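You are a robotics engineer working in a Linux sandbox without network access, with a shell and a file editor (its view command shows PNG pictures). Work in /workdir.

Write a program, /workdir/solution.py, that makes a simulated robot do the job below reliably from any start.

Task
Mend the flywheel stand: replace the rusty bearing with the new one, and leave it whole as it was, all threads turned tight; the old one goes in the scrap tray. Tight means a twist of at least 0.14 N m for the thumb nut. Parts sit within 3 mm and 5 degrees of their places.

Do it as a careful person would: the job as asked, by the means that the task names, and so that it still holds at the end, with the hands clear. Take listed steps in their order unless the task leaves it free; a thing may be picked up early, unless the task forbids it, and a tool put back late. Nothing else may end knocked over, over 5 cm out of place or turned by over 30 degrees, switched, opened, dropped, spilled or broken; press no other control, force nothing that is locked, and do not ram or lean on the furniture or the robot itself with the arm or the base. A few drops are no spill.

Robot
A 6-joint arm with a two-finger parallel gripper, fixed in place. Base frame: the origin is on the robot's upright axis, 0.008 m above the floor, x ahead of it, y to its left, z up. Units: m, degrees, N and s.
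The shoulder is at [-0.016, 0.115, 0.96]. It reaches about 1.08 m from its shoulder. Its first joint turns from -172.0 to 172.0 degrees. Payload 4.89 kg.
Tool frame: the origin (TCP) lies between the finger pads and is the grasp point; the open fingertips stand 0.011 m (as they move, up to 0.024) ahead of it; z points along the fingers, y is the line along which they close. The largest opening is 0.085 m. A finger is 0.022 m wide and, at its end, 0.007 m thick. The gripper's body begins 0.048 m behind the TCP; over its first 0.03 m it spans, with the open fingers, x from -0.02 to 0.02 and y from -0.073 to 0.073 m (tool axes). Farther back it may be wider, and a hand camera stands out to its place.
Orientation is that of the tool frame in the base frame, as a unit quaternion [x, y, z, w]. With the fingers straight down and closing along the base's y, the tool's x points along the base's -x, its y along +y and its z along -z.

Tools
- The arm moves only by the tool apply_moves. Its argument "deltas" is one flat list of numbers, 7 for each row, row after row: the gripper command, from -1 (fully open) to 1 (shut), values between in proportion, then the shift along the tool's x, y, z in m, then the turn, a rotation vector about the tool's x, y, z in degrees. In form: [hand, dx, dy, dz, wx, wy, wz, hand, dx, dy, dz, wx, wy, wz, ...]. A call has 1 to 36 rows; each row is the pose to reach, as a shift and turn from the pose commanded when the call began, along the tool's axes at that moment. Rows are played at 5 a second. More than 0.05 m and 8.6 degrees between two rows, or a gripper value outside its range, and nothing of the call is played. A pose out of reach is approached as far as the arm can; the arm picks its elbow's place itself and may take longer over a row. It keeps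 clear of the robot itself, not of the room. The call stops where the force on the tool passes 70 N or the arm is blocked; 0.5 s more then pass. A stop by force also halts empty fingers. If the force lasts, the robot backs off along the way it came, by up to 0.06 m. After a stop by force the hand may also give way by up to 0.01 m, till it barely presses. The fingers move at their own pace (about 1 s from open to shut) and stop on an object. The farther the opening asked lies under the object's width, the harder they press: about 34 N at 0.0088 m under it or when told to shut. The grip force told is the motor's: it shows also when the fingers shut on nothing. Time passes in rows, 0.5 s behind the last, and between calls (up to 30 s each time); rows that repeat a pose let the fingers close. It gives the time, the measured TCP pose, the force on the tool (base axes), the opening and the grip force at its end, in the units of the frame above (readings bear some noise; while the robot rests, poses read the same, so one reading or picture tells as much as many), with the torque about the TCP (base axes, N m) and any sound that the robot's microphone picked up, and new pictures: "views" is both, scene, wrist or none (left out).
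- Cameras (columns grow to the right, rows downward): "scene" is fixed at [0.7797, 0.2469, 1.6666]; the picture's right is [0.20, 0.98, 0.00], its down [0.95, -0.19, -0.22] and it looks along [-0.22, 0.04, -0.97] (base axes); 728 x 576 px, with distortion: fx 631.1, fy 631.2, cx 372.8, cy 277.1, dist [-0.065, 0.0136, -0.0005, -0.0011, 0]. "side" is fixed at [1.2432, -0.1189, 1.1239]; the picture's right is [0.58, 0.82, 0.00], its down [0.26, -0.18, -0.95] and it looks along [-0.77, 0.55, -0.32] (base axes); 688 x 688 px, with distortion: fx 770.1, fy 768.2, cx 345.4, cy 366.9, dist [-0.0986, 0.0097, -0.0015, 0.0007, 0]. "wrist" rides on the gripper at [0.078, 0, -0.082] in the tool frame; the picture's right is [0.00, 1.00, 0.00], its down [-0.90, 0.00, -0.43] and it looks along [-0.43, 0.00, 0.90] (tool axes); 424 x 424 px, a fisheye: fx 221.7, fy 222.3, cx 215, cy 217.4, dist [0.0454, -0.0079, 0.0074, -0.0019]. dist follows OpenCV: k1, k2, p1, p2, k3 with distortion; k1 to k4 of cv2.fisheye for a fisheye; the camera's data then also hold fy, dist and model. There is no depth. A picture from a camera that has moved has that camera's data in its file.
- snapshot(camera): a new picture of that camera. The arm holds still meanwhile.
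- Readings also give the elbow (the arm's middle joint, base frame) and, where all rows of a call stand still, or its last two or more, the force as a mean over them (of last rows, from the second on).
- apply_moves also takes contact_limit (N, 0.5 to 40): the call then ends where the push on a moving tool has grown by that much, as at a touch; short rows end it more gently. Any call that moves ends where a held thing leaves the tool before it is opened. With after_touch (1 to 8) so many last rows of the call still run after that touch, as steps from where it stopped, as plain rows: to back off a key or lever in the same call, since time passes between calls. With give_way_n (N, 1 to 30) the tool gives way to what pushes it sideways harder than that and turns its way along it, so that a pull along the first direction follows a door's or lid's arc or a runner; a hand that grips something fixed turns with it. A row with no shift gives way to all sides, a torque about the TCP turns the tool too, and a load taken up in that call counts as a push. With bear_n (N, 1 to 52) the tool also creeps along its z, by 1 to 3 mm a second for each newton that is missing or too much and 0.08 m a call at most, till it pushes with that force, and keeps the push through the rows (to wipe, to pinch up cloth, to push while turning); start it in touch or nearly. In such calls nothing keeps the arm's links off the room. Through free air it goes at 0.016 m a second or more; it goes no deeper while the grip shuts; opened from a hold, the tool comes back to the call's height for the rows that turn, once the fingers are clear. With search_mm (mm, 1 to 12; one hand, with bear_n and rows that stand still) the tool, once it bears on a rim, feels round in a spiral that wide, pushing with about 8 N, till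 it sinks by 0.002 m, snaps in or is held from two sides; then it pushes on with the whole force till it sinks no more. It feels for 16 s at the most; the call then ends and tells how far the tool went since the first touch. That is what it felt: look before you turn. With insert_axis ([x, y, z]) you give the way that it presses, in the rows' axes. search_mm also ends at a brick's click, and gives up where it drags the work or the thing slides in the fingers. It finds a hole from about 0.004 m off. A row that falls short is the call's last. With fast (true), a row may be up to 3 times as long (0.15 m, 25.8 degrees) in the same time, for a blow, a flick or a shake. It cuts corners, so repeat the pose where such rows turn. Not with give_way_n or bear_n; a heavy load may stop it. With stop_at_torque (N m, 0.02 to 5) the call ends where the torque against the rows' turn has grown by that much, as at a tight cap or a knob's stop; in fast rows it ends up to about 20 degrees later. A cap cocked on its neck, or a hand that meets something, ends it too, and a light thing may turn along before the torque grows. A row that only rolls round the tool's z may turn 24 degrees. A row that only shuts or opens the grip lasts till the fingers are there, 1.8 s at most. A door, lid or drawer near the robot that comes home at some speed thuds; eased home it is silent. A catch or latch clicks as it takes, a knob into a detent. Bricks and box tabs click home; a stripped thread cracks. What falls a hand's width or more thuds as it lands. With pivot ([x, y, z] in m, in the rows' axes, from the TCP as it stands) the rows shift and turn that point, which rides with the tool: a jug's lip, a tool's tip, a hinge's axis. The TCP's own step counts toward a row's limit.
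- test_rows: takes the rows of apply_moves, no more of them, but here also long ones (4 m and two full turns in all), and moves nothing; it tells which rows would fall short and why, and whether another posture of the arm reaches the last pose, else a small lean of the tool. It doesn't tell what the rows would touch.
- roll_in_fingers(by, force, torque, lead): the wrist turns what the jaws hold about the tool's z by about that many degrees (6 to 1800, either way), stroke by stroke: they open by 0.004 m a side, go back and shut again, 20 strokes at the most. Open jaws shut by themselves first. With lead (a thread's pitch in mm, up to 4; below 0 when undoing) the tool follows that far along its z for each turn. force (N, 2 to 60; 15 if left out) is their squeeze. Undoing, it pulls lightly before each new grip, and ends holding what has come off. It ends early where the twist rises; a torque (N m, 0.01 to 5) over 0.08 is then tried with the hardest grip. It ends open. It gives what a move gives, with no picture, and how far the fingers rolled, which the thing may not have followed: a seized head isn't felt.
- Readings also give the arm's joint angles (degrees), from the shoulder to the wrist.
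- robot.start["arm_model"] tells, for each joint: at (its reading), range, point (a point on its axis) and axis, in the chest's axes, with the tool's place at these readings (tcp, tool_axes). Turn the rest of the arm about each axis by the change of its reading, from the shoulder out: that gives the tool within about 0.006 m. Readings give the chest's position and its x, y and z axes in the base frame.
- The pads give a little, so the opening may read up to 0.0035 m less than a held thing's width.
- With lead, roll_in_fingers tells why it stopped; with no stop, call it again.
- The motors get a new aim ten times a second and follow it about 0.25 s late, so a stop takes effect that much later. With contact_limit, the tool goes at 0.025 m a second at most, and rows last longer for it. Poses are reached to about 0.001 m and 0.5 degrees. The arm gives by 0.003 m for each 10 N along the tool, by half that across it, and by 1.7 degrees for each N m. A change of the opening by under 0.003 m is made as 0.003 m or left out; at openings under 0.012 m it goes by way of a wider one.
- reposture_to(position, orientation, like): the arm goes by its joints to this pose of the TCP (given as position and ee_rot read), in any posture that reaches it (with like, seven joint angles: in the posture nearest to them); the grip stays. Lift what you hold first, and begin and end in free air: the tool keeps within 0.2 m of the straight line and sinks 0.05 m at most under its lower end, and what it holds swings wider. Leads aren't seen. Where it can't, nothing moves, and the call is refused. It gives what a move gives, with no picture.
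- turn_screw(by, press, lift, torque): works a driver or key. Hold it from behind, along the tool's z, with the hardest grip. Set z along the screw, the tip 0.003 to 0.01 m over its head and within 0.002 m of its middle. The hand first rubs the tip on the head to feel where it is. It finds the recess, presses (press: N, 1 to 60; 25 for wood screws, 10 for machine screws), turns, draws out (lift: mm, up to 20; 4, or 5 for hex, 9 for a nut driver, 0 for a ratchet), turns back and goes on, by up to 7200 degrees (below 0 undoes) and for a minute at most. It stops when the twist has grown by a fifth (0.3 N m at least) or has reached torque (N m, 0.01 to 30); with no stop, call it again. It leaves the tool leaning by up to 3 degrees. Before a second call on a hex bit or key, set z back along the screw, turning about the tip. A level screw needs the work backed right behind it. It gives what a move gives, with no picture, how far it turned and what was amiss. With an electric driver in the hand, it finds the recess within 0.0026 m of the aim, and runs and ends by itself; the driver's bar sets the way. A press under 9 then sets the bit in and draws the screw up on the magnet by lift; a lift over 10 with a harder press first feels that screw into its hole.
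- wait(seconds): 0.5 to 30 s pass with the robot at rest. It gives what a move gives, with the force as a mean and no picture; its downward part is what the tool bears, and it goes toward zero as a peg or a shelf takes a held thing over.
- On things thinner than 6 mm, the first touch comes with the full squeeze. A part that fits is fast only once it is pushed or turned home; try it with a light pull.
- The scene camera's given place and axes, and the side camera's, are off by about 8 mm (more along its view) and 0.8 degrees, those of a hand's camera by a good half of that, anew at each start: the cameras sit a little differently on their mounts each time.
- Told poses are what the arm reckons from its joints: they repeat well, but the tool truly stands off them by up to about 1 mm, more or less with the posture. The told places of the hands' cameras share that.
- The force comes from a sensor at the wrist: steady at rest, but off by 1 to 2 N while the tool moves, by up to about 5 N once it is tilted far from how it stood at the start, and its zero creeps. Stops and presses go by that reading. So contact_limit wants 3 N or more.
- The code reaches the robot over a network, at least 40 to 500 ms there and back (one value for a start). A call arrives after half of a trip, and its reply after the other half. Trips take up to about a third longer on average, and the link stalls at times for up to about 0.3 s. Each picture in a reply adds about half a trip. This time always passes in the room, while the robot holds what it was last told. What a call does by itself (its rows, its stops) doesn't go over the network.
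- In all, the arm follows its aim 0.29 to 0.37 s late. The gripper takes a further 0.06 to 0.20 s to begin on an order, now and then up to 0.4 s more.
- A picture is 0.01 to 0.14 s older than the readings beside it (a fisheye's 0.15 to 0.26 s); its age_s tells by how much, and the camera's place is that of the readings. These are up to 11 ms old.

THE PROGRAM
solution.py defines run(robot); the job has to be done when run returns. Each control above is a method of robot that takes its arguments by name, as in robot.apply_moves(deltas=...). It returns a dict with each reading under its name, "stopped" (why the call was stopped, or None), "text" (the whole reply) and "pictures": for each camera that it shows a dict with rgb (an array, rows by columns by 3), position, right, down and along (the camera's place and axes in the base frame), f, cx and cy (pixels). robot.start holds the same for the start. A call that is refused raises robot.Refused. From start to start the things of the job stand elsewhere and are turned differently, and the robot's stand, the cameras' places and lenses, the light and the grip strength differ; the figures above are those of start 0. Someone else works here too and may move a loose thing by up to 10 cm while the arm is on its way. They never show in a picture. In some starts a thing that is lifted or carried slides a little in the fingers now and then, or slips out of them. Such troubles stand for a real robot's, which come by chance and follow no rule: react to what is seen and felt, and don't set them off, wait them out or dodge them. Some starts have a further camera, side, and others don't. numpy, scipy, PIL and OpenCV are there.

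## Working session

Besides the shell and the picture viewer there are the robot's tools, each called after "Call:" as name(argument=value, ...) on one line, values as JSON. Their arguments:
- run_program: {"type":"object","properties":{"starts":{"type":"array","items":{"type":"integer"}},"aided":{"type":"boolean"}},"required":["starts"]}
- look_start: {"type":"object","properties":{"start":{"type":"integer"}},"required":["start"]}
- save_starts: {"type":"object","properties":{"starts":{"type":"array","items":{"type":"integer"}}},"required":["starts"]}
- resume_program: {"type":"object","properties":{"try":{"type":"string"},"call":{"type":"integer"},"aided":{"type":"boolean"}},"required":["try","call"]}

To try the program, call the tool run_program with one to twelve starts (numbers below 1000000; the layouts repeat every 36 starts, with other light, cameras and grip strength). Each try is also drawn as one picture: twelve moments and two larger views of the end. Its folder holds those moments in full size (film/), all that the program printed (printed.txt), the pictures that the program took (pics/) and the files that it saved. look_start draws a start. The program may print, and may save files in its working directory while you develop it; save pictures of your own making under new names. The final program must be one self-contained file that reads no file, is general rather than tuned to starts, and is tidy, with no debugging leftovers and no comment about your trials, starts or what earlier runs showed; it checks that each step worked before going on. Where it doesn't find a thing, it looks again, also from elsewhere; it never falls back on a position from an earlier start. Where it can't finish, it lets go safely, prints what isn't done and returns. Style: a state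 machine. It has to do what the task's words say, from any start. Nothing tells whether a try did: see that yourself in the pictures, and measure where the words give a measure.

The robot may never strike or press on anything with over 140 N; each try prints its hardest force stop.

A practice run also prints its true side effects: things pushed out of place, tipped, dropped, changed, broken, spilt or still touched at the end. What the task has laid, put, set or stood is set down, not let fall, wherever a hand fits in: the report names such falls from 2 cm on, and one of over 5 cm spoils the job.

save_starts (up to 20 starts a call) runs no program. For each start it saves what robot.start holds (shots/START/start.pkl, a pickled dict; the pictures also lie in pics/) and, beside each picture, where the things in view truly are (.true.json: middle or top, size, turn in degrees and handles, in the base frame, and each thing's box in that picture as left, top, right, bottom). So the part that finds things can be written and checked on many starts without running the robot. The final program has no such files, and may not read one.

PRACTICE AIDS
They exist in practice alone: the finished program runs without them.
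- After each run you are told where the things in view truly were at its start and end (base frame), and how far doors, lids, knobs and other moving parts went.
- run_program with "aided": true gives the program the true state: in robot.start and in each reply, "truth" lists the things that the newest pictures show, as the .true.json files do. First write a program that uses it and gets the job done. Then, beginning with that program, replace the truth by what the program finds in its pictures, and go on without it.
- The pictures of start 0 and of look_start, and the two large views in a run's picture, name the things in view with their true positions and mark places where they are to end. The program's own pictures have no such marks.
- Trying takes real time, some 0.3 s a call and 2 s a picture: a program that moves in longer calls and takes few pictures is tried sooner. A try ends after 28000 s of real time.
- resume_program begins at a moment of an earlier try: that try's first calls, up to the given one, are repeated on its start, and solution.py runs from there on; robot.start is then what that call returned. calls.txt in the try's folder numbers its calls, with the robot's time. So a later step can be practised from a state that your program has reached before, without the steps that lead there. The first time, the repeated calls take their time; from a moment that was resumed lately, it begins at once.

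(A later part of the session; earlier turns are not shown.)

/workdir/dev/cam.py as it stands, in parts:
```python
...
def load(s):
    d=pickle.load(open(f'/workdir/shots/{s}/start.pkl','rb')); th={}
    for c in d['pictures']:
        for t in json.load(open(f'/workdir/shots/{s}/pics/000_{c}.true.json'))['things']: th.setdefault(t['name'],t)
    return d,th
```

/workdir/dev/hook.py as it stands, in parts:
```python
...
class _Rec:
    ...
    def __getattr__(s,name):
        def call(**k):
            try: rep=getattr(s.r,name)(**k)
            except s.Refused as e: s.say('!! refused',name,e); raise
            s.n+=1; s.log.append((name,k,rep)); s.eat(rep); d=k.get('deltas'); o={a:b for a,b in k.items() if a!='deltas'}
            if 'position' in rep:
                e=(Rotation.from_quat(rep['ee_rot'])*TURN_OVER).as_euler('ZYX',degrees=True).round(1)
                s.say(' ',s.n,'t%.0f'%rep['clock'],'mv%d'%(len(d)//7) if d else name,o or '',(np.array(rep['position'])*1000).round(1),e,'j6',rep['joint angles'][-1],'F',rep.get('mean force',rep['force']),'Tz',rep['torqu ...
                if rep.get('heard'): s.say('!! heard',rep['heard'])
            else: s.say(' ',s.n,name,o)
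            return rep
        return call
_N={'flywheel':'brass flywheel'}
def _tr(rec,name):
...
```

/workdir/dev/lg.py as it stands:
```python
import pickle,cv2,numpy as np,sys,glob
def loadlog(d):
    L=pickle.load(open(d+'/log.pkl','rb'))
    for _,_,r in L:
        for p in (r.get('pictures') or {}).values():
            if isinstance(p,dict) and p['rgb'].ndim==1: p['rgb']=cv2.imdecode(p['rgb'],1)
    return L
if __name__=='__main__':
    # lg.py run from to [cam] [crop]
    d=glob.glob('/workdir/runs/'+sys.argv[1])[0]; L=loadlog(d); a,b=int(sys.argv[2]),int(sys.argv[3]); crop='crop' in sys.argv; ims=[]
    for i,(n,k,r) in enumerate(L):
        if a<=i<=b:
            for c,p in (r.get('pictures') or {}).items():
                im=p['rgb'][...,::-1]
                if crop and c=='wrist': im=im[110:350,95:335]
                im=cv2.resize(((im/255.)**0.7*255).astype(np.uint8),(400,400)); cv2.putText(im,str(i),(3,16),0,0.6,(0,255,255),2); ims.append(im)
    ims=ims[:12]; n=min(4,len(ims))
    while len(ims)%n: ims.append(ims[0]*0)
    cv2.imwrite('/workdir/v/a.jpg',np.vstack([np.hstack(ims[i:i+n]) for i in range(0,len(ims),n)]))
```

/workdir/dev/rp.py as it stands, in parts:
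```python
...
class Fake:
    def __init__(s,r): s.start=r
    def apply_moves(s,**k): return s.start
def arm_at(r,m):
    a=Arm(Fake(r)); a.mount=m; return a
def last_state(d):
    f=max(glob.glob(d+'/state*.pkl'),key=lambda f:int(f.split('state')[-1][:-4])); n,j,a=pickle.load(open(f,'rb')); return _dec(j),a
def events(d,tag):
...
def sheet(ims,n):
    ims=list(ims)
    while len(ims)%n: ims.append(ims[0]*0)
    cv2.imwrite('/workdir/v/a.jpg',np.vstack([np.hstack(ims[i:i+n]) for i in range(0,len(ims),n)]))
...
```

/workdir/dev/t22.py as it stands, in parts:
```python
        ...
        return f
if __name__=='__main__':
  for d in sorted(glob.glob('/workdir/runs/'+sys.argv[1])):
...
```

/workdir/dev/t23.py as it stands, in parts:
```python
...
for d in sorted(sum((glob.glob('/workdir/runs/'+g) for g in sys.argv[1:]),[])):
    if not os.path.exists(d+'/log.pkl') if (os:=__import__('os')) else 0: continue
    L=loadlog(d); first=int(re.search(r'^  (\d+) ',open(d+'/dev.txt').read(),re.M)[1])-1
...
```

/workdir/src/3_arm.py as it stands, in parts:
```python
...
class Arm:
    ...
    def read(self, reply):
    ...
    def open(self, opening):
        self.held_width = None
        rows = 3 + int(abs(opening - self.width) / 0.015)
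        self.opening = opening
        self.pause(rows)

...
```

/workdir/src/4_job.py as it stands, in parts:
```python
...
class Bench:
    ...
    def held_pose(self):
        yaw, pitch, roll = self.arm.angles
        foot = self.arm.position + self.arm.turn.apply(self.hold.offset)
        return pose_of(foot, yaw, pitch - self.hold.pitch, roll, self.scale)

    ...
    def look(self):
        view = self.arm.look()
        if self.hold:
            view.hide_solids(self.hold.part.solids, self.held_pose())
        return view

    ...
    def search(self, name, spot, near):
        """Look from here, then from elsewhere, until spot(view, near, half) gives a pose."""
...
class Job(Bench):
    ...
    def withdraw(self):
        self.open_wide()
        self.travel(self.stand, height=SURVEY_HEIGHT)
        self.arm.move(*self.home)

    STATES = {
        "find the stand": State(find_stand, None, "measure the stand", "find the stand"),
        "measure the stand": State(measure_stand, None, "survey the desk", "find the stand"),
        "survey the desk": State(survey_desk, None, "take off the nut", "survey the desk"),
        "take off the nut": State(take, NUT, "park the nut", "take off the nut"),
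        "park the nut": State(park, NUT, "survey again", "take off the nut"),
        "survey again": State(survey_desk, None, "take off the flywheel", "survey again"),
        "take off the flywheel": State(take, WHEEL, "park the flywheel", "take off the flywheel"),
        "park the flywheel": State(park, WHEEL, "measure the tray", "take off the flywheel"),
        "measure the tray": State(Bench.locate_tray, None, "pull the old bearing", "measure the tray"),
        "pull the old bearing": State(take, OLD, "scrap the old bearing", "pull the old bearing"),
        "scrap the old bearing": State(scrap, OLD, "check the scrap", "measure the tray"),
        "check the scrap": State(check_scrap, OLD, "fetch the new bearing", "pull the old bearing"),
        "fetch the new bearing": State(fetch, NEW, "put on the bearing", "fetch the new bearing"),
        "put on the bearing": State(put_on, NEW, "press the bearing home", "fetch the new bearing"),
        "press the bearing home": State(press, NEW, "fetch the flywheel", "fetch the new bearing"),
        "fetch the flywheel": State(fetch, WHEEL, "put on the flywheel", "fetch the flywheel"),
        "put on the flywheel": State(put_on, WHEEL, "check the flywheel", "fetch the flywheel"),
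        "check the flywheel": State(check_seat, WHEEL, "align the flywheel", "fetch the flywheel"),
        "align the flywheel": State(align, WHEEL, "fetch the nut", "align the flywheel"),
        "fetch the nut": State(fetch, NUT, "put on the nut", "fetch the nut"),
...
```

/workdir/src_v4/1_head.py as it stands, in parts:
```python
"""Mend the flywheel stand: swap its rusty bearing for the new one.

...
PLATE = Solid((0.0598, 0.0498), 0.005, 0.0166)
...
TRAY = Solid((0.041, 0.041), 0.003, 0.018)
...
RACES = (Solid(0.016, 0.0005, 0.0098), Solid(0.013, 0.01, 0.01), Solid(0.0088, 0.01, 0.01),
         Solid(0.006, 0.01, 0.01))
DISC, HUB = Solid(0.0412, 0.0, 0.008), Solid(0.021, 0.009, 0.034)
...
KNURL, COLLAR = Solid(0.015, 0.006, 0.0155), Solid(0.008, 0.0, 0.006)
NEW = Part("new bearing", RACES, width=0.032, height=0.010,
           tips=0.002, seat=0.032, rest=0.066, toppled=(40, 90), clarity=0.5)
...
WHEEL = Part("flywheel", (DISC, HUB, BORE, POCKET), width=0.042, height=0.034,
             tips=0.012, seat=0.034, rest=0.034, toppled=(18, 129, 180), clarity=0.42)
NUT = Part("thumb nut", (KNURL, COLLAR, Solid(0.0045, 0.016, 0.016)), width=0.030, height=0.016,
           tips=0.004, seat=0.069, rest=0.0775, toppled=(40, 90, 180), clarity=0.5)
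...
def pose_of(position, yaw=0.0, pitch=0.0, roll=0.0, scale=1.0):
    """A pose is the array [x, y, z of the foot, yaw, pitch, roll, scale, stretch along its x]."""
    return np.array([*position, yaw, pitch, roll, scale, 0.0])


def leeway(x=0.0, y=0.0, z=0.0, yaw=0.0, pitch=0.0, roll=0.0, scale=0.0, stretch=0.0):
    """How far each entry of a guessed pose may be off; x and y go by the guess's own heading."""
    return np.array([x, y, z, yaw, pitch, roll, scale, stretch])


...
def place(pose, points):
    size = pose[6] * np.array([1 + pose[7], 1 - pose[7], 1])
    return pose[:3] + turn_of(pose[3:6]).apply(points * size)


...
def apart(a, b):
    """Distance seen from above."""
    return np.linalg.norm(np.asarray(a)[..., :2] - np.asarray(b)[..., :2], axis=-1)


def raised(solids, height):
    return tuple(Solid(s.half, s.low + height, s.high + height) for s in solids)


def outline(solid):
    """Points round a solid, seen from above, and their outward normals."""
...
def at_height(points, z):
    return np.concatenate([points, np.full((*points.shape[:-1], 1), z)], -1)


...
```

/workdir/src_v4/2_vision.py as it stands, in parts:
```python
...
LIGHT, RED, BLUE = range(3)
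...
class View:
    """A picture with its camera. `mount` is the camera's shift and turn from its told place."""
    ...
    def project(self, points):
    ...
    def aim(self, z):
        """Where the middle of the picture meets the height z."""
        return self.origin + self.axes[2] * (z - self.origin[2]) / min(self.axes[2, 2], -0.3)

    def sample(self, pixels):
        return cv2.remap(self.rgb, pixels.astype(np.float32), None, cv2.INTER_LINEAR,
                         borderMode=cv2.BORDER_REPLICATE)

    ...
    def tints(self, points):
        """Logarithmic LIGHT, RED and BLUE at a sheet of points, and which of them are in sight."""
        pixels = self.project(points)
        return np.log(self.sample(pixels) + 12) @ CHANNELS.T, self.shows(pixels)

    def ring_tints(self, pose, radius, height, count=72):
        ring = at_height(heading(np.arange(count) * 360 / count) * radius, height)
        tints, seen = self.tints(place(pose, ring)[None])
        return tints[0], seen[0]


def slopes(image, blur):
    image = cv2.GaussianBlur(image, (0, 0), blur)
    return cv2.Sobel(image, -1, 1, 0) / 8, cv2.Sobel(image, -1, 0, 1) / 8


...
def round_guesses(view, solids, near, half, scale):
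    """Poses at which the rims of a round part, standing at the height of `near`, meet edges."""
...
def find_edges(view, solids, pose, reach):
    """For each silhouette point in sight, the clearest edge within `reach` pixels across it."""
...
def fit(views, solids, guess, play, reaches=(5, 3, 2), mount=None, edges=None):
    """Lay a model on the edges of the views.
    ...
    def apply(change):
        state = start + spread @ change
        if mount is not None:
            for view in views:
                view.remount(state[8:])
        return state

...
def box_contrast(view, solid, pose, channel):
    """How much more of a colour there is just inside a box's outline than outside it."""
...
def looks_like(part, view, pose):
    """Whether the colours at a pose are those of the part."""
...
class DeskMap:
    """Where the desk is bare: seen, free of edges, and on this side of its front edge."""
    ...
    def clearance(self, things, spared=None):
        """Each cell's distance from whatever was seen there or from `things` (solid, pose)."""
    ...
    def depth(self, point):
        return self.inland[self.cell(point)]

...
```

```bash
cd /workdir/dev && cat >> rp.py <<'E'
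import json
def pic(d,n,cam='wrist'):
    f='%s/pics/%03d_%s'%(d,n,cam); p=json.load(open(f+'.json')); p['rgb']=cv2.imread(f+'.png')[...,::-1]; return p
def picnums(d,cam='wrist'): return sorted(int(f.split('/')[-1].split('_')[0]) for f in glob.glob(d+'/pics/*_%s.png'%cam))
def calib(d,xy,zmid,yaw):
    vs=[View(pic(d,n)) for n in picnums(d)[1:7]]; model=(PLATE,)+raised([DISC,HUB],WHEEL.seat)+raised([KNURL],NUT.seat)
    g=pose_of([*xy,zmid-0.0398],yaw,scale=0.97); ed=[]
    for v in vs:
        p=fit([v],model,g,leeway(0.01,0.01,0.015,10,scale=0.04),(9,5,3,2)).pose; ed.append(find_edges(v,model,p,2))
    return fit(vs,model,g,leeway(0.02,0.02,0.0005,10,scale=0.05),(20,2,2),np.zeros(6),ed)
E
cat > t30.py <<'E'
from rp import *
np.set_printoptions(precision=3)
d='/workdir/runs/046_start106'; st,q,m=calib(d,[0.344,0.702],0.791,0); print(st,q,m)
for n in (41,44,46,49,82,84,87):
    v=View(pic(d,n),m); print(n,v.aim(st[2]))
    for g in round_guesses(v,NEW.solids,v.aim(st[2]),0.3,st[6])+[pose_of([0.531,0.823,st[2]],scale=st[6])]:
        f=fit([v],NEW.solids,g,leeway(0.004,0.004,0.004,0,3,3),(3,2,1.5))
        t=lambda r:np.median(v.ring_tints(f.pose,r,0.01)[0],axis=0)
        print('   ',f.pose[:3],'%.2f'%f.quality,looks_like(NEW,v,f.pose),t(0.011),(t(0.0145)+t(0.0074))/2)
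d='/workdir/runs/046_start107'; st,q,m=calib(d,[0.691,0.568],0.793,-18); print(st,q,m)
for n in picnums(d)[10:45]:
    v=View(pic(d,n),m); g=pose_of([0.749,0.435,st[2]],scale=st[6])
    if apart(v.aim(st[2]),g)>0.15: continue
    f=fit([v],NUT.solids,g,leeway(0.004,0.004,0.004,0,3,3),(3,2,1.5))
    print(n,'%.2f'%f.quality,looks_like(NUT,v,f.pose),np.median(v.ring_tints(f.pose,0.009,0.011)[0],axis=0))
E
python t30.py | cut -c1-130
```

```text
[ 0.344  0.702  0.751 -0.476  0.     0.     0.944  0.   ] 0.8521811962127686 [ 0.003  0.002 -0.012  0.48   0.299 -0.736]
41 [0.197 0.809 0.751]
    [0.221 0.554 0.751] 0.22 False [ 5.001  0.053 -0.182] [ 5.014  0.051 -0.18 ]
    [0.248 1.063 0.75 ] 0.39 False [ 3.6   -0.262 -0.029] [ 3.784 -0.23   0.008]
    [0.41  0.71  0.753] 0.40 False [ 3.931  0.038 -0.128] [ 3.934  0.038 -0.116]
    [0.077 0.903 0.75 ] 0.30 False [ 3.735  0.335 -0.619] [ 3.554  0.298 -0.581]
    [0.531 0.822 0.752] 0.66 False [ 4.93   0.092 -0.192] [ 5.028  0.066 -0.147]
44 [0.539 0.668 0.751]
    [0.491 0.457 0.751] 0.24 False [ 5.055  0.043 -0.165] [ 5.077  0.044 -0.163]
    [0.265 0.843 0.75 ] 0.40 False [ 4.303 -0.019 -0.053] [ 4.173 -0.015 -0.067]
    [0.316 0.749 0.752] 0.44 False [ 3.516  0.011 -0.065] [ 3.553  0.012 -0.066]
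    [0.53  0.823 0.751] 0.34 False [ 3.788  0.115 -0.208] [ 3.778  0.116 -0.199]
46 [0.376 0.757 0.751]
    [0.532 0.822 0.752] 0.81 True [ 4.733  0.158 -0.262] [ 5.074  0.071 -0.148]
    [0.358 0.52  0.751] 0.19 False [ 5.027  0.044 -0.164] [ 5.038  0.041 -0.161]
    [0.363 0.723 0.751] 0.31 False [ 3.719  0.034 -0.113] [ 3.722  0.045 -0.11 ]
    [0.486 1.006 0.75 ] 0.45 False [ 3.572  0.079 -0.307] [ 3.887  0.066 -0.249]
    [0.402 1.018 0.752] 0.37 False [ 3.651  0.522 -0.53 ] [ 3.619  0.518 -0.529]
    [0.532 0.822 0.752] 0.82 True [ 4.729  0.159 -0.264] [ 5.075  0.072 -0.147]
49 [0.358 0.732 0.751]
    [0.533 0.823 0.75 ] 0.76 True [ 4.569  0.221 -0.341] [ 4.924  0.108 -0.195]
    [0.345 0.546 0.751] 0.23 False [ 4.926  0.038 -0.162] [ 4.952  0.04  -0.161]
    [0.533 0.823 0.75 ] 0.76 True [ 4.564  0.222 -0.342] [ 4.923  0.108 -0.195]
82 [0.197 0.807 0.751]
    [0.22  0.556 0.75 ] 0.19 False [ 5.042  0.052 -0.183] [ 5.052  0.051 -0.182]
    [0.253 1.064 0.751] 0.46 False [ 3.748 -0.24  -0.047] [ 3.797 -0.217 -0.026]
    [0.353 0.704 0.752] 0.33 False [ 3.465  0.338 -0.81 ] [ 3.561  0.3   -0.776]
    [0.218 1.019 0.751] 0.38 False [ 3.568 -0.001 -0.079] [ 3.787  0.002 -0.079]
    [0.388 0.711 0.751] 0.40 False [ 4.315  0.213 -0.568] [ 4.278  0.192 -0.538]
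    [0.531 0.822 0.752] 0.74 False [ 4.998  0.081 -0.183] [ 5.137  0.059 -0.137]
84 [0.539 0.669 0.751]
    [0.493 0.674 0.749] 0.45 False [ 3.941  0.046 -0.131] [ 3.95   0.059 -0.183]
    [0.49  0.456 0.75 ] 0.23 False [ 5.091  0.047 -0.167] [ 5.114  0.045 -0.164]
    [0.264 0.845 0.749] 0.46 False [ 4.304 -0.024 -0.057] [ 4.193 -0.016 -0.067]
    [0.529 0.824 0.751] 0.41 False [ 3.794  0.11  -0.193] [ 3.803  0.112 -0.202]
87 [0.376 0.758 0.751]
    [0.532 0.823 0.752] 0.71 False [ 4.768  0.141 -0.24 ] [ 5.081  0.066 -0.139]
    [0.497 0.673 0.749] 0.50 False [ 3.93   0.041 -0.127] [ 3.946  0.051 -0.18 ]
    [0.357 0.522 0.751] 0.22 False [ 5.027  0.043 -0.164] [ 5.042  0.043 -0.163]
    [0.354 0.712 0.75 ] 0.36 False [ 4.02   0.235 -0.715] [ 4.076  0.203 -0.608]
    [0.487 1.008 0.75 ] 0.44 False [ 3.608  0.081 -0.322] [ 3.843  0.069 -0.243]
    [0.532 0.822 0.753] 0.76 False [ 4.762  0.144 -0.242] [ 5.093  0.066 -0.138]
[  0.69    0.568   0.753 -18.391   0.      0.      0.926   0.   ] 0.8403984308242798 [-0.001 -0.002  0.016  0.199 -0.135 -0.677]
85 0.92 True [ 3.747  0.197 -0.178]
146 1.00 False [ 4.259  0.228 -0.216]
200 1.00 False [ 4.112  0.22  -0.204]
202 1.00 False [ 4.172  0.228 -0.217]
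204 1.00 False [ 4.277  0.222 -0.213]
211 0.40 False [ 3.314  0.236 -0.256]
214 0.24 True [ 3.355  0.179 -0.179]
248 1.00 False [ 3.908  0.203 -0.192]
250 0.94 False [ 3.872  0.21  -0.191]
252 1.00 False [ 3.971  0.215 -0.198]
```

```bash
cd /workdir/dev && cat > t31.py <<'E'
from rp import *
from multiprocessing import Pool
import os
cv2.setNumThreads(1)
T46={100:([0.201,0.876],0.8,-7,[0.384,0.909]),101:([0.383,0.738],0.791,3,[0.527,0.677]),102:([0.208,0.758],0.79,-16,[0.314,0.703]),103:([0.51,0.735],0.805,0,[0.415,0.657]),104:([0.415,0.768],0.801,-6,[0.546,0.731]),105:([0.167,0.759],0.798,-1,[0.266,0.822]),106:([0.344,0.702],0.791,0,[0.531,0.823]),107:([0.691,0.568],0.793,-18,[0.567,0.454]),108:([0.813,0.402],0.791,-61,[0.835,0.176]),109:([0.251,0.88],0.8,13,[0.417,0.846]),110:([0.391,0.703],0.807,-9,[0.54,0.683]),111:([0.596,0.623],0.809,-25,[0.758,0.489])}
def med(v,p,r,h): return np.median(v.ring_tints(p,r,h)[0],axis=0)
def feats(v,st,truth,n):
    out=[]; s=st[6]; aim=v.aim(st[2])
    for part in (NEW,NUT,WHEEL):
        gs=round_guesses(v,part.solids,aim,0.3,s)
        for g in gs:
            f=_fit([v],part.solids,g,leeway(0.004,0.004,0.004,0,3,3),(3,2,1.5))
            if f.quality<0.35: continue
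            lab=[k for k,t in truth.items() if t is not None and apart(t,f.pose)<0.008 and t[2]<st[2]+0.025]
            out.append(dict(n=n,part=part.name,lab=lab[0] if lab else 'none',q=f.quality,pose=f.pose,dist=np.linalg.norm(v.origin-f.pose[:3]),stand=apart(f.pose,st),
              t={r:med(v,f.pose,r/1e4,part.height if part is not NUT else 0.011) for r in (30,74,90,110,140,145)},out=med(v,f.pose,0.026,0),disc=med(v,f.pose,0.034,0.008)))
    return out
def refs(v,st):
    ax=lambda h:pose_of([*st[:2],st[2]+h*st[6]],scale=st[6])
    pts,nrm=outline(PLATE); pl=np.median(v.tints(place(st,at_height(pts-nrm*0.004,PLATE.high))[None])[0][0],axis=0)
    return dict(nut=med(v,ax(NUT.seat),0.009,0.011),wheel=med(v,ax(WHEEL.seat),0.034,0.008),plate=pl)
def one(d):
  try:
    k=int(d.split('start')[1]); R=[]
    if os.path.exists(d+'/log.pkl'):
        L=pickle.load(open(d+'/log.pkl','rb'))
        f=sorted(glob.glob(d+'/state*.pkl'),key=lambda f:int(f.split('state')[-1][:-4]))
        for x in f:
            n,j,a=pickle.load(open(x,'rb'))
            if n=='take off the nut': break
        st,m=j['stand'],a['mount']; truth={}; ref=[]; c=0
        for i,(nm,kw,r) in enumerate(L[:330]):
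            for t in r.get('truth') or []:
                if 'centre' in t and t['name'] in('new bearing','rusty bearing','thumb nut','brass flywheel'): truth[t['name']]=np.array(t['centre'])
            p=(r.get('pictures') or {}).get('wrist')
            if not p or i==0: continue
            p=dict(p,rgb=cv2.imdecode(p['rgb'],1)); c+=1
            if nm!='apply_moves': continue
            v=arm_at(dict(r,pictures={'wrist':p}),m).look()
            if 4<=c<=6: ref.append(refs(v,st))
            if c>6 and r['position'][2]>st[2]+0.12 and r['grasp_force']<3: R+=feats(v,st,truth,i)
    else:
        xy,z,yaw,nb=T46[k]; st,q,m=calib(d,xy,z,yaw); N=picnums(d); ref=[refs(View(pic(d,n),m),st) for n in N[4:7]]
        truth={'new bearing':np.r_[nb,st[2]]}
        if k==106: truth.update({'thumb nut':np.r_[0.492,0.672,0],'rusty bearing':np.r_[0.185,0.736,0],'brass flywheel':np.r_[0.368,0.829,0]})
        if k==107: truth.update({'thumb nut':np.r_[0.749,0.435,0],'rusty bearing':np.r_[0.499,0.608,0]})
        for n in N[7:(50 if k in(106,107) else 11)]: R+=feats(View(pic(d,n),m),st,truth,n)
    return k,dict(d=d,ref={a:np.mean([r[a] for r in ref],0) for a in ref[0]},R=R,st=st,m=m)
  except Exception as e: print(d,repr(e)); return k,None
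from rp import _fit
if __name__=='__main__':
    ds={}
    for d in sorted(glob.glob('/workdir/runs/0*')):
        if d.split('/')[-1][:3] in('016','017','029','041','046'): ds[d.split('start')[1]]=d
    with Pool(2) as p: D={k:v for k,v in p.imap_unordered(one,list(ds.values())) if v}
    pickle.dump(D,open('col.pkl','wb')); print(len(D))
E
export OMP_NUM_THREADS=1 OPENBLAS_NUM_THREADS=1; time python t31.py 2>&1 | cut -c1-150 | tail
```

```text
53
real	9m4.484s
user	16m43.921s
sys	1m11.209s
```

```bash
cd /workdir/dev && cat > t32.py <<'E'
import pickle,numpy as np
np.set_printoptions(precision=2,suppress=True,linewidth=170)
D=pickle.load(open('col.pkl','rb'))
def pc(x): return np.percentile(x,[0,2,10,50,90,98,100]) if len(x) else None
for a in('nut','wheel','plate'):
    for c in range(3): print(a,'LRB'[c],pc([v['ref'][a][c] for v in D.values()]))
print('sat',pc([v['ref']['plate'][2]-v['ref']['wheel'][2] for v in D.values()]), [(k,round(float(D[k]['ref']['plate'][2]-D[k]['ref']['wheel'][2]),2)) for k in(106,107)])
R=[dict(r,k=k,ref=v['ref']) for k,v in D.items() for r in v['R']]
for part in('new bearing','thumb nut','flywheel'):
    print('--- model',part)
    for lab in('new bearing','rusty bearing','thumb nut','brass flywheel','none'):
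        X=[r for r in R if r['part']==part and r['lab']==lab and (lab!='none' or r['k']<100 or r['k'] in(106,))]
        if not X: continue
        print(lab,len(X),'q',pc([r['q'] for r in X])); X=[r for r in X if r['q']>(0.42 if part=='flywheel' else 0.5)]
        if part=='new bearing':
            race=lambda r:(r['t'][145]+r['t'][74])/2
            print('    n',len(X),'seal-race R',pc([(r['t'][110]-race(r))[1] for r in X]),'\n      L',pc([(r['t'][110]-race(r))[0] for r in X]),'\n      race-nut R',pc([(race(r)-r['ref']['nut'])[1] for r in X]))
        if part=='thumb nut': print('    n',len(X),'body-ref R',pc([(r['t'][90]-r['ref']['nut'])[1] for r in X]),'\n      B',pc([(r['t'][90]-r['ref']['nut'])[2] for r in X]),'\n      L-out',pc([(r['t'][90]-r['out'])[0] for r in X]))
        if part=='flywheel': print('    n',len(X),'hub-nut R',pc([(r['t'][140]-r['ref']['nut'])[1] for r in X]),'\n      B',pc([(r['t'][140]-r['ref']['nut'])[2] for r in X]))
E
python t32.py
```

```text
nut L [3.6  3.65 3.72 3.81 3.94 3.97 4.03]
nut R [0.01 0.03 0.05 0.1  0.13 0.16 0.19]
nut B [-0.2  -0.19 -0.17 -0.13 -0.09 -0.07 -0.05]
wheel L [3.81 3.85 3.88 3.99 4.14 4.24 4.26]
wheel R [0.17 0.19 0.21 0.29 0.34 0.36 0.39]
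wheel B [-1.07 -1.05 -1.01 -0.81 -0.68 -0.63 -0.62]
plate L [3.9  3.96 4.01 4.09 4.22 4.31 4.32]
plate R [-0.12 -0.11 -0.09 -0.03  0.    0.03  0.06]
plate B [0.04 0.04 0.05 0.09 0.14 0.15 0.17]
sat [0.73 0.75 0.78 0.9  1.09 1.13 1.19] [(106, 0.87), (107, 0.97)]
--- model new bearing
new bearing 637 q [0.47 0.54 0.61 0.8  0.96 0.98 1.  ]
    n 636 seal-race R [-0.03  0.03  0.1   0.28  0.49  0.56  0.71] 
      L [-0.97 -0.79 -0.62 -0.34 -0.13 -0.01  0.29] 
      race-nut R [-0.01  0.01  0.03  0.09  0.15  0.18  0.23]
rusty bearing 557 q [0.46 0.65 0.8  0.89 0.96 0.99 1.  ]
    n 556 seal-race R [-0.17 -0.13 -0.11 -0.07 -0.04 -0.03  0.01] 
      L [-0.4  -0.37 -0.35 -0.28 -0.17 -0.04  0.05] 
      race-nut R [0.19 0.22 0.24 0.26 0.3  0.34 0.34]
thumb nut 570 q [0.35 0.36 0.39 0.44 0.51 0.56 0.71]
    n 71 seal-race R [-0.07 -0.07 -0.06 -0.03 -0.01 -0.    0.01] 
      L [-0.66 -0.19 -0.1  -0.01  0.04  0.08  0.11] 
      race-nut R [-0.02 -0.02 -0.    0.04  0.08  0.09  0.1 ]
brass flywheel 4 q [0.35 0.35 0.35 0.37 0.39 0.39 0.39]
    n 0 seal-race R None 
      L None 
      race-nut R None
none 1337 q [0.35 0.35 0.36 0.45 0.6  0.9  0.98]
    n 412 seal-race R [-0.26 -0.22 -0.12 -0.02  0.07  0.26  0.32] 
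      L [-0.45 -0.31 -0.24 -0.05  0.18  0.6   0.95] 
      race-nut R [-0.29 -0.06 -0.01  0.12  0.27  0.3   0.34]
--- model thumb nut
new bearing 544 q [0.38 0.46 0.55 0.71 0.87 0.97 1.  ]
    n 514 body-ref R [0.04 0.06 0.09 0.2  0.36 0.44 0.54] 
      B [-0.44 -0.34 -0.27 -0.17 -0.08 -0.05 -0.  ] 
      L-out [-0.47 -0.4  -0.31 -0.12  0.2   0.36  0.45]
rusty bearing 560 q [0.44 0.56 0.63 0.72 0.84 0.91 1.  ]
    n 558 body-ref R [0.17 0.19 0.2  0.23 0.26 0.29 0.31] 
      B [-0.37 -0.35 -0.3  -0.26 -0.22 -0.19 -0.18] 
      L-out [-0.41 -0.28 -0.16 -0.05  0.03  0.11  0.21]
thumb nut 669 q [0.75 0.88 0.92 1.   1.   1.   1.  ]
    n 669 body-ref R [-0.1  -0.07 -0.04  0.    0.03  0.04  0.08] 
      B [-0.09 -0.05 -0.03 -0.01  0.06  0.09  0.12] 
      L-out [-0.98 -0.91 -0.83 -0.62 -0.4  -0.26 -0.11]
brass flywheel 47 q [0.35 0.35 0.35 0.38 0.47 0.52 0.52]
    n 2 body-ref R [0.19 0.19 0.19 0.19 0.19 0.19 0.19] 
      B [-0.71 -0.71 -0.7  -0.67 -0.63 -0.62 -0.62] 
      L-out [0.04 0.05 0.05 0.07 0.09 0.1  0.1 ]
none 2503 q [0.35 0.36 0.38 0.49 0.66 0.92 1.  ]
    n 1116 body-ref R [-0.43 -0.34 -0.07  0.05  0.22  0.34  0.8 ] 
      B [-1.07 -0.72 -0.46 -0.06  0.07  0.13  0.22] 
      L-out [-1.24 -0.95 -0.75 -0.07  0.23  0.47  0.77]
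--- model flywheel
rusty bearing 145 q [0.35 0.35 0.36 0.4  0.45 0.49 0.51]
    n 46 hub-nut R [0.35 0.35 0.37 0.39 0.47 0.49 0.5 ] 
      B [-0.47 -0.46 -0.44 -0.39 -0.34 -0.32 -0.3 ]
brass flywheel 295 q [0.63 0.69 0.76 0.84 0.95 0.97 1.  ]
    n 295 hub-nut R [-0.05  0.06  0.1   0.19  0.24  0.26  0.28] 
      B [-1.12 -1.   -0.88 -0.66 -0.49 -0.35 -0.19]
none 834 q [0.35 0.35 0.36 0.42 0.5  0.72 0.97]
    n 432 hub-nut R [-0.18 -0.04 -0.01  0.03  0.35  0.44  0.49] 
      B [-1.06 -0.85 -0.64 -0.04  0.01  0.04  0.38]
```

```bash
cd /workdir/dev && cat > t33.py <<'E'
import pickle,numpy as np
from collections import defaultdict
np.set_printoptions(precision=2,suppress=True,linewidth=170)
D=pickle.load(open('col.pkl','rb'))
R=[dict(r,k=k,ref=v['ref']) for k,v in D.items() for r in v['R']]
race=lambda r:(r['t'][145]+r['t'][74])/2
G=defaultdict(list)
for r in R:
    if r['part']=='new bearing' and r['lab']=='none' and r['q']>0.5 and (r['t'][110]-race(r))[1]>0.04: G[(r['k'],'stand' if r['stand']<0.075 else tuple(r['pose'][:2].round(2).tolist()))].append(r)
S=[r for g,v in G.items() if g[1]=='stand' for r in v]
print('stand',len(S),'early',[(r['k'],r['n'],round(r['q'],2),round(float((r['t'][110]-race(r))[1]),2)) for r in S if r['n']<125][:30])
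for g,v in G.items():
    if g[1]!='stand': r=max(v,key=lambda r:r['q']); print(g,len(v),r['n'],'q%.2f d%.2f'%(r['q'],r['stand']),r['t'][110]-race(r),race(r)-r['ref']['nut'])
print('best contrast per start in survey / close')
o=[]
for k,v in D.items():
    X=[r for r in v['R'] if r['part']==r['lab']=='new bearing' and r['q']>0.5]
    far=[(r['t'][110]-race(r))[1] for r in X if r['dist']>0.28]; near=[(r['t'][110]-race(r))[1] for r in X if r['dist']<0.24]
    o.append((round(float(max(far,default=9)),2),round(float(min(near,default=9)),2),k))
print(sorted(o)[:10])
print('wheel',sorted((round(float((r['t'][140]-r['ref']['nut'])[2]),2),round(float((r['disc']-r['ref']['nut'])[2]),2),r['k']) for r in R if r['part']=='flywheel' and r['lab']=='brass flywheel')[-8:])
X=[r for r in R if r['part']=='flywheel' and r['lab']=='brass flywheel']
print(np.percentile([(r['disc']-r['ref']['nut']) for r in X],[0,2,50,98,100],axis=0).T)
E
python t33.py | sed 's/np.float64//g' | cut -c1-700
```

```text
stand 49 early []
(17, (0.23, 0.94)) 1 116 q0.52 d0.16 [ 0.18  0.05 -0.05] [-0.36  0.07 -0.1 ]
(34, (0.7, 1.02)) 1 158 q0.52 d0.48 [-0.01  0.04 -0.09] [ 0.65  0.17 -0.39]
(35, (1.0, 0.6)) 3 34 q0.65 d0.31 [-0.22  0.04 -0.13] [ 0.33  0.16 -0.45]
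(59, (1.19, 0.65)) 1 123 q0.61 d0.46 [-0.1   0.06 -0.15] [ 0.58  0.21 -0.46]
(59, (1.18, 0.66)) 1 123 q0.54 d0.46 [ 0.    0.05 -0.1 ] [ 0.51  0.2  -0.49]
(60, (0.09, 1.13)) 1 257 q0.50 d0.35 [-0.06  0.05 -0.04] [-0.18  0.34 -0.22]
best contrast per start in survey / close
[(0.14, 0.49, 34), (0.15, 0.43, 47), (0.16, 0.45, 18), (0.18, 0.33, 6), (0.18, 9.0, 64), (0.2, 9.0, 59), (0.22, 9.0, 28), (0.22, 9.0, 104), (0.22, 9.0, 109), (0.23, 0.49, 10)]
wheel [(-0.36, -0.44, 19), (-0.36, -0.44, 19), (-0.31, -0.53, 4), (-0.28, -0.38, 15), (-0.27, -0.38, 15), (-0.27, -0.33, 35), (-0.2, -0.47, 106), (-0.19, -0.48, 106)]
[[-0.14 -0.08  0.53  0.98  1.2 ]
 [ 0.01  0.1   0.2   0.26  0.29]
 [-1.07 -1.   -0.68 -0.47 -0.33]]
```

```bash
cd /workdir/dev && cat > t34.py <<'E'
from rp import *
from rp import _fit
from t31 import T46
from multiprocessing import Pool
import os
TR={100:([0.073,0.867],8),101:([0.25,0.742],1),102:([0.057,0.759],7),103:([0.318,0.701],4),104:([0.277,0.822],-43),105:([0.007,0.78],-3),106:([0.186,0.736],-34),107:([0.498,0.607],67),108:([0.638,0.463],-56),109:([0.108,0.889],-11),110:([0.218,0.754],-4),111:([0.456,0.731],-31)}
D=pickle.load(open('col.pkl','rb'))
def fake_reply(p):
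    ax=np.array([p[k] for k in('right','down','along')]); C=np.array([[0,1,0],[-0.9029,0,-0.4299],[-0.4299,0,0.9029]]); Rm=Rotation.from_matrix(ax.T@C)
    return {'position':np.array(p['position'])-Rm.apply([0.078,0,-0.082]),'ee_rot':Rm.as_quat(),'joint angles':[0]*7,'force':[0]*3,'torque':[0]*3,'gripper_width':0.085,'pictures':{'wrist':p}}
def one(k):
    v=D[k]; d,st,m=v['d'],v['st'],v['m']
    if k>=100: reps=[fake_reply(pic(d,n)) for n in picnums(d)[7:10]]; tr=TR[k]; nb=T46[k][3]; sc=pic(d,0,'scene')
    else:
        L=loadlog(d); t=open(d+'/dev.txt').read(); a=int(re.search(r'== survey the desk call (\d+)',t).group(1))
        reps=[r for _,_,r in L[a+1:] if (r.get('pictures') or {}).get('wrist')][:3]; T={t['name']:t for t in L[0][2]['truth']}; tr=(T['scrap']['top'][:2],T['scrap']['yaw']); nb=T['new bearing']['centre'][:2]; sc=L[0][2]['pictures']['scene']
        reps=[{a:b for a,b in r.items() if a not in('truth','text')} for r in reps]
    return k,dict(st=st,m=m,reps=reps,tr=tr,nb=nb,ref=v['ref'],d=d,scene=sc)
if __name__=='__main__':
    with Pool(2) as p: S=dict(p.map(one,list(D)))
    pickle.dump(S,open('sur.pkl','wb'))
E
cat > t35.py <<'E'
from rp import *
from rp import _fit
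S=pickle.load(open('sur.pkl','rb')); rows=[]
for k,s in S.items():
    st=s['st']; vs=[arm_at(r,s['m']).look() for r in s['reps']]
    model=(PLATE,)+raised([DISC,HUB],WHEEL.seat)+raised([KNURL],NUT.seat)
    tf=[_fit([v],[TRAY],pose_of([*s['tr'][0],st[2]],s['tr'][1],scale=st[6]),leeway(0.01,0.01,yaw=10,scale=0.04,stretch=0.08),(9,5,3,2)) for v in vs]
    i=int(np.argmax([f.quality for f in tf])); tray=tf[i].pose
    things=[(PLATE,st),(TRAY,tray),(RACES[0],pose_of([*s['nb'],st[2]],scale=st[6]))]; M=DeskMap(vs,st,things)
    sl=[]
    for v in vs:
        t,seen=v.tints(at_height(M.grid,st[2])); seen=cv2.erode(seen.astype(np.uint8),np.ones((9,9),np.uint8))>0; sl.append(np.linalg.norm(np.stack(slopes(t,1.5),-1),axis=(-1,-2))*seen)
    sl=np.max(sl,0); zone=(M.inland>0.02)&(M.inland<0.15)&(apart(M.grid,st)<0.25)
    rows.append((k,tf[i].quality,box_contrast(vs[i],TRAY,tray,RED),box_contrast(vs[2],PLATE,st,BLUE),np.percentile(sl[zone],50),M.taken[zone].mean(),M.depth(np.array(s['nb']))-M.depth(st),M.depth(tray)-M.depth(st))); s['things']=things
pickle.dump({k:[p for _,p in s['things']] for k,s in S.items()},open('things.pkl','wb'))
R=np.array(rows)
for c,n in enumerate(['tray q','tray red','plate blue','slope med','taken','nb depth','tray depth'],1):
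    o=R[np.argsort(R[:,c])]; print(n,' '.join('%d:%.3f'%(r[0],r[c]) for r in [*o[:4],o[len(o)//2],*o[-4:]]))
E
export OMP_NUM_THREADS=1 OPENBLAS_NUM_THREADS=1; python t34.py && python t35.py; cd ..; for n in "new bearing" "flywheel" "thumb nut" "scrap tray"; do echo -n "$n: "; grep -h "^# again $n" runs/029*/dev.txt runs/041*/dev.txt | sed 's/.* q //' | cut -c1-4 | sort | head -8 | tr '\n' ' '; echo; done
```

```text
tray q 4:0.938 44:0.938 49:0.953 22:0.963 20:1.000 108:1.000 109:1.000 110:1.000 111:1.000
tray red 3:0.000 111:0.000 39:0.199 2:0.199 29:0.478 7:0.659 18:0.684 13:0.689 106:0.724
plate blue 111:0.308 109:0.360 26:0.367 108:0.368 31:0.477 11:0.664 60:0.719 13:0.751 56:0.760
slope med 107:0.008 108:0.008 35:0.008 27:0.009 20:0.018 7:0.029 17:0.029 110:0.030 49:0.030
taken 22:0.147 107:0.182 35:0.186 108:0.198 34:0.440 7:0.506 17:0.506 110:0.510 49:0.511
nb depth 35:-0.166 107:-0.166 22:-0.133 108:-0.128 13:-0.015 106:0.140 34:0.140 10:0.152 18:0.155
tray depth 108:-0.093 35:-0.089 22:-0.089 107:-0.087 23:-0.005 34:0.018 68:0.026 104:0.026 32:0.026
new bearing: 0.05 0.06 0.07 0.26 0.26 0.32 0.43 0.58 
flywheel: 0.16 0.65 0.66 0.67 0.67 0.69 0.69 0.71 
thumb nut: 0.07 0.81 0.87 0.87 0.88 0.88 0.90 0.90 
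scrap tray: 0.84 0.86 0.86 0.87 0.87 0.88 0.89 0.89 
```

```bash
cd /workdir/dev && cat > t36.py <<'E'
from rp import *
S=pickle.load(open('sur.pkl','rb')); TH=pickle.load(open('things.pkl','rb')); ims=[]
for k in map(int,sys.argv[1:]):
    s=S[k]; st=s['st']; vs=[arm_at(r,s['m']).look() for r in s['reps']]
    things=list(zip([PLATE,TRAY,RACES[0]],TH[k])); M=DeskMap(vs,st,things)
    room=M.clearance([])
    _,lab=cv2.connectedComponents(((room>0.012)&(M.inland>0)).astype(np.uint8))
    front=np.isin(lab,np.setdiff1d(lab[M.inland<0.05],[0]))
    dist=cv2.distanceTransform((~front).astype(np.uint8),cv2.DIST_L2,5)*M.CELL
    ok=(M.inland>0)&((dist<0.04)|(M.inland<M.depth(st)+0.07))
    im=vs[2].sample(vs[2].project(at_height(M.grid,st[2])))[...,::-1]; im=((im/255)**0.7*255)
    im[M.taken]=im[M.taken]*0.7+np.array([0,0,70]); im=im.clip(0,255).astype(np.uint8).copy()
    cv2.drawContours(im,cv2.findContours(ok.astype(np.uint8),cv2.RETR_LIST,1)[0],-1,(0,255,0),1)
    cv2.putText(im,str(k),(3,14),0,0.5,(0,255,255),1); ims.append(im)
sheet(ims,3)
E
python t36.py 106 107 49 18 110 28
```

```text
(no output)
```

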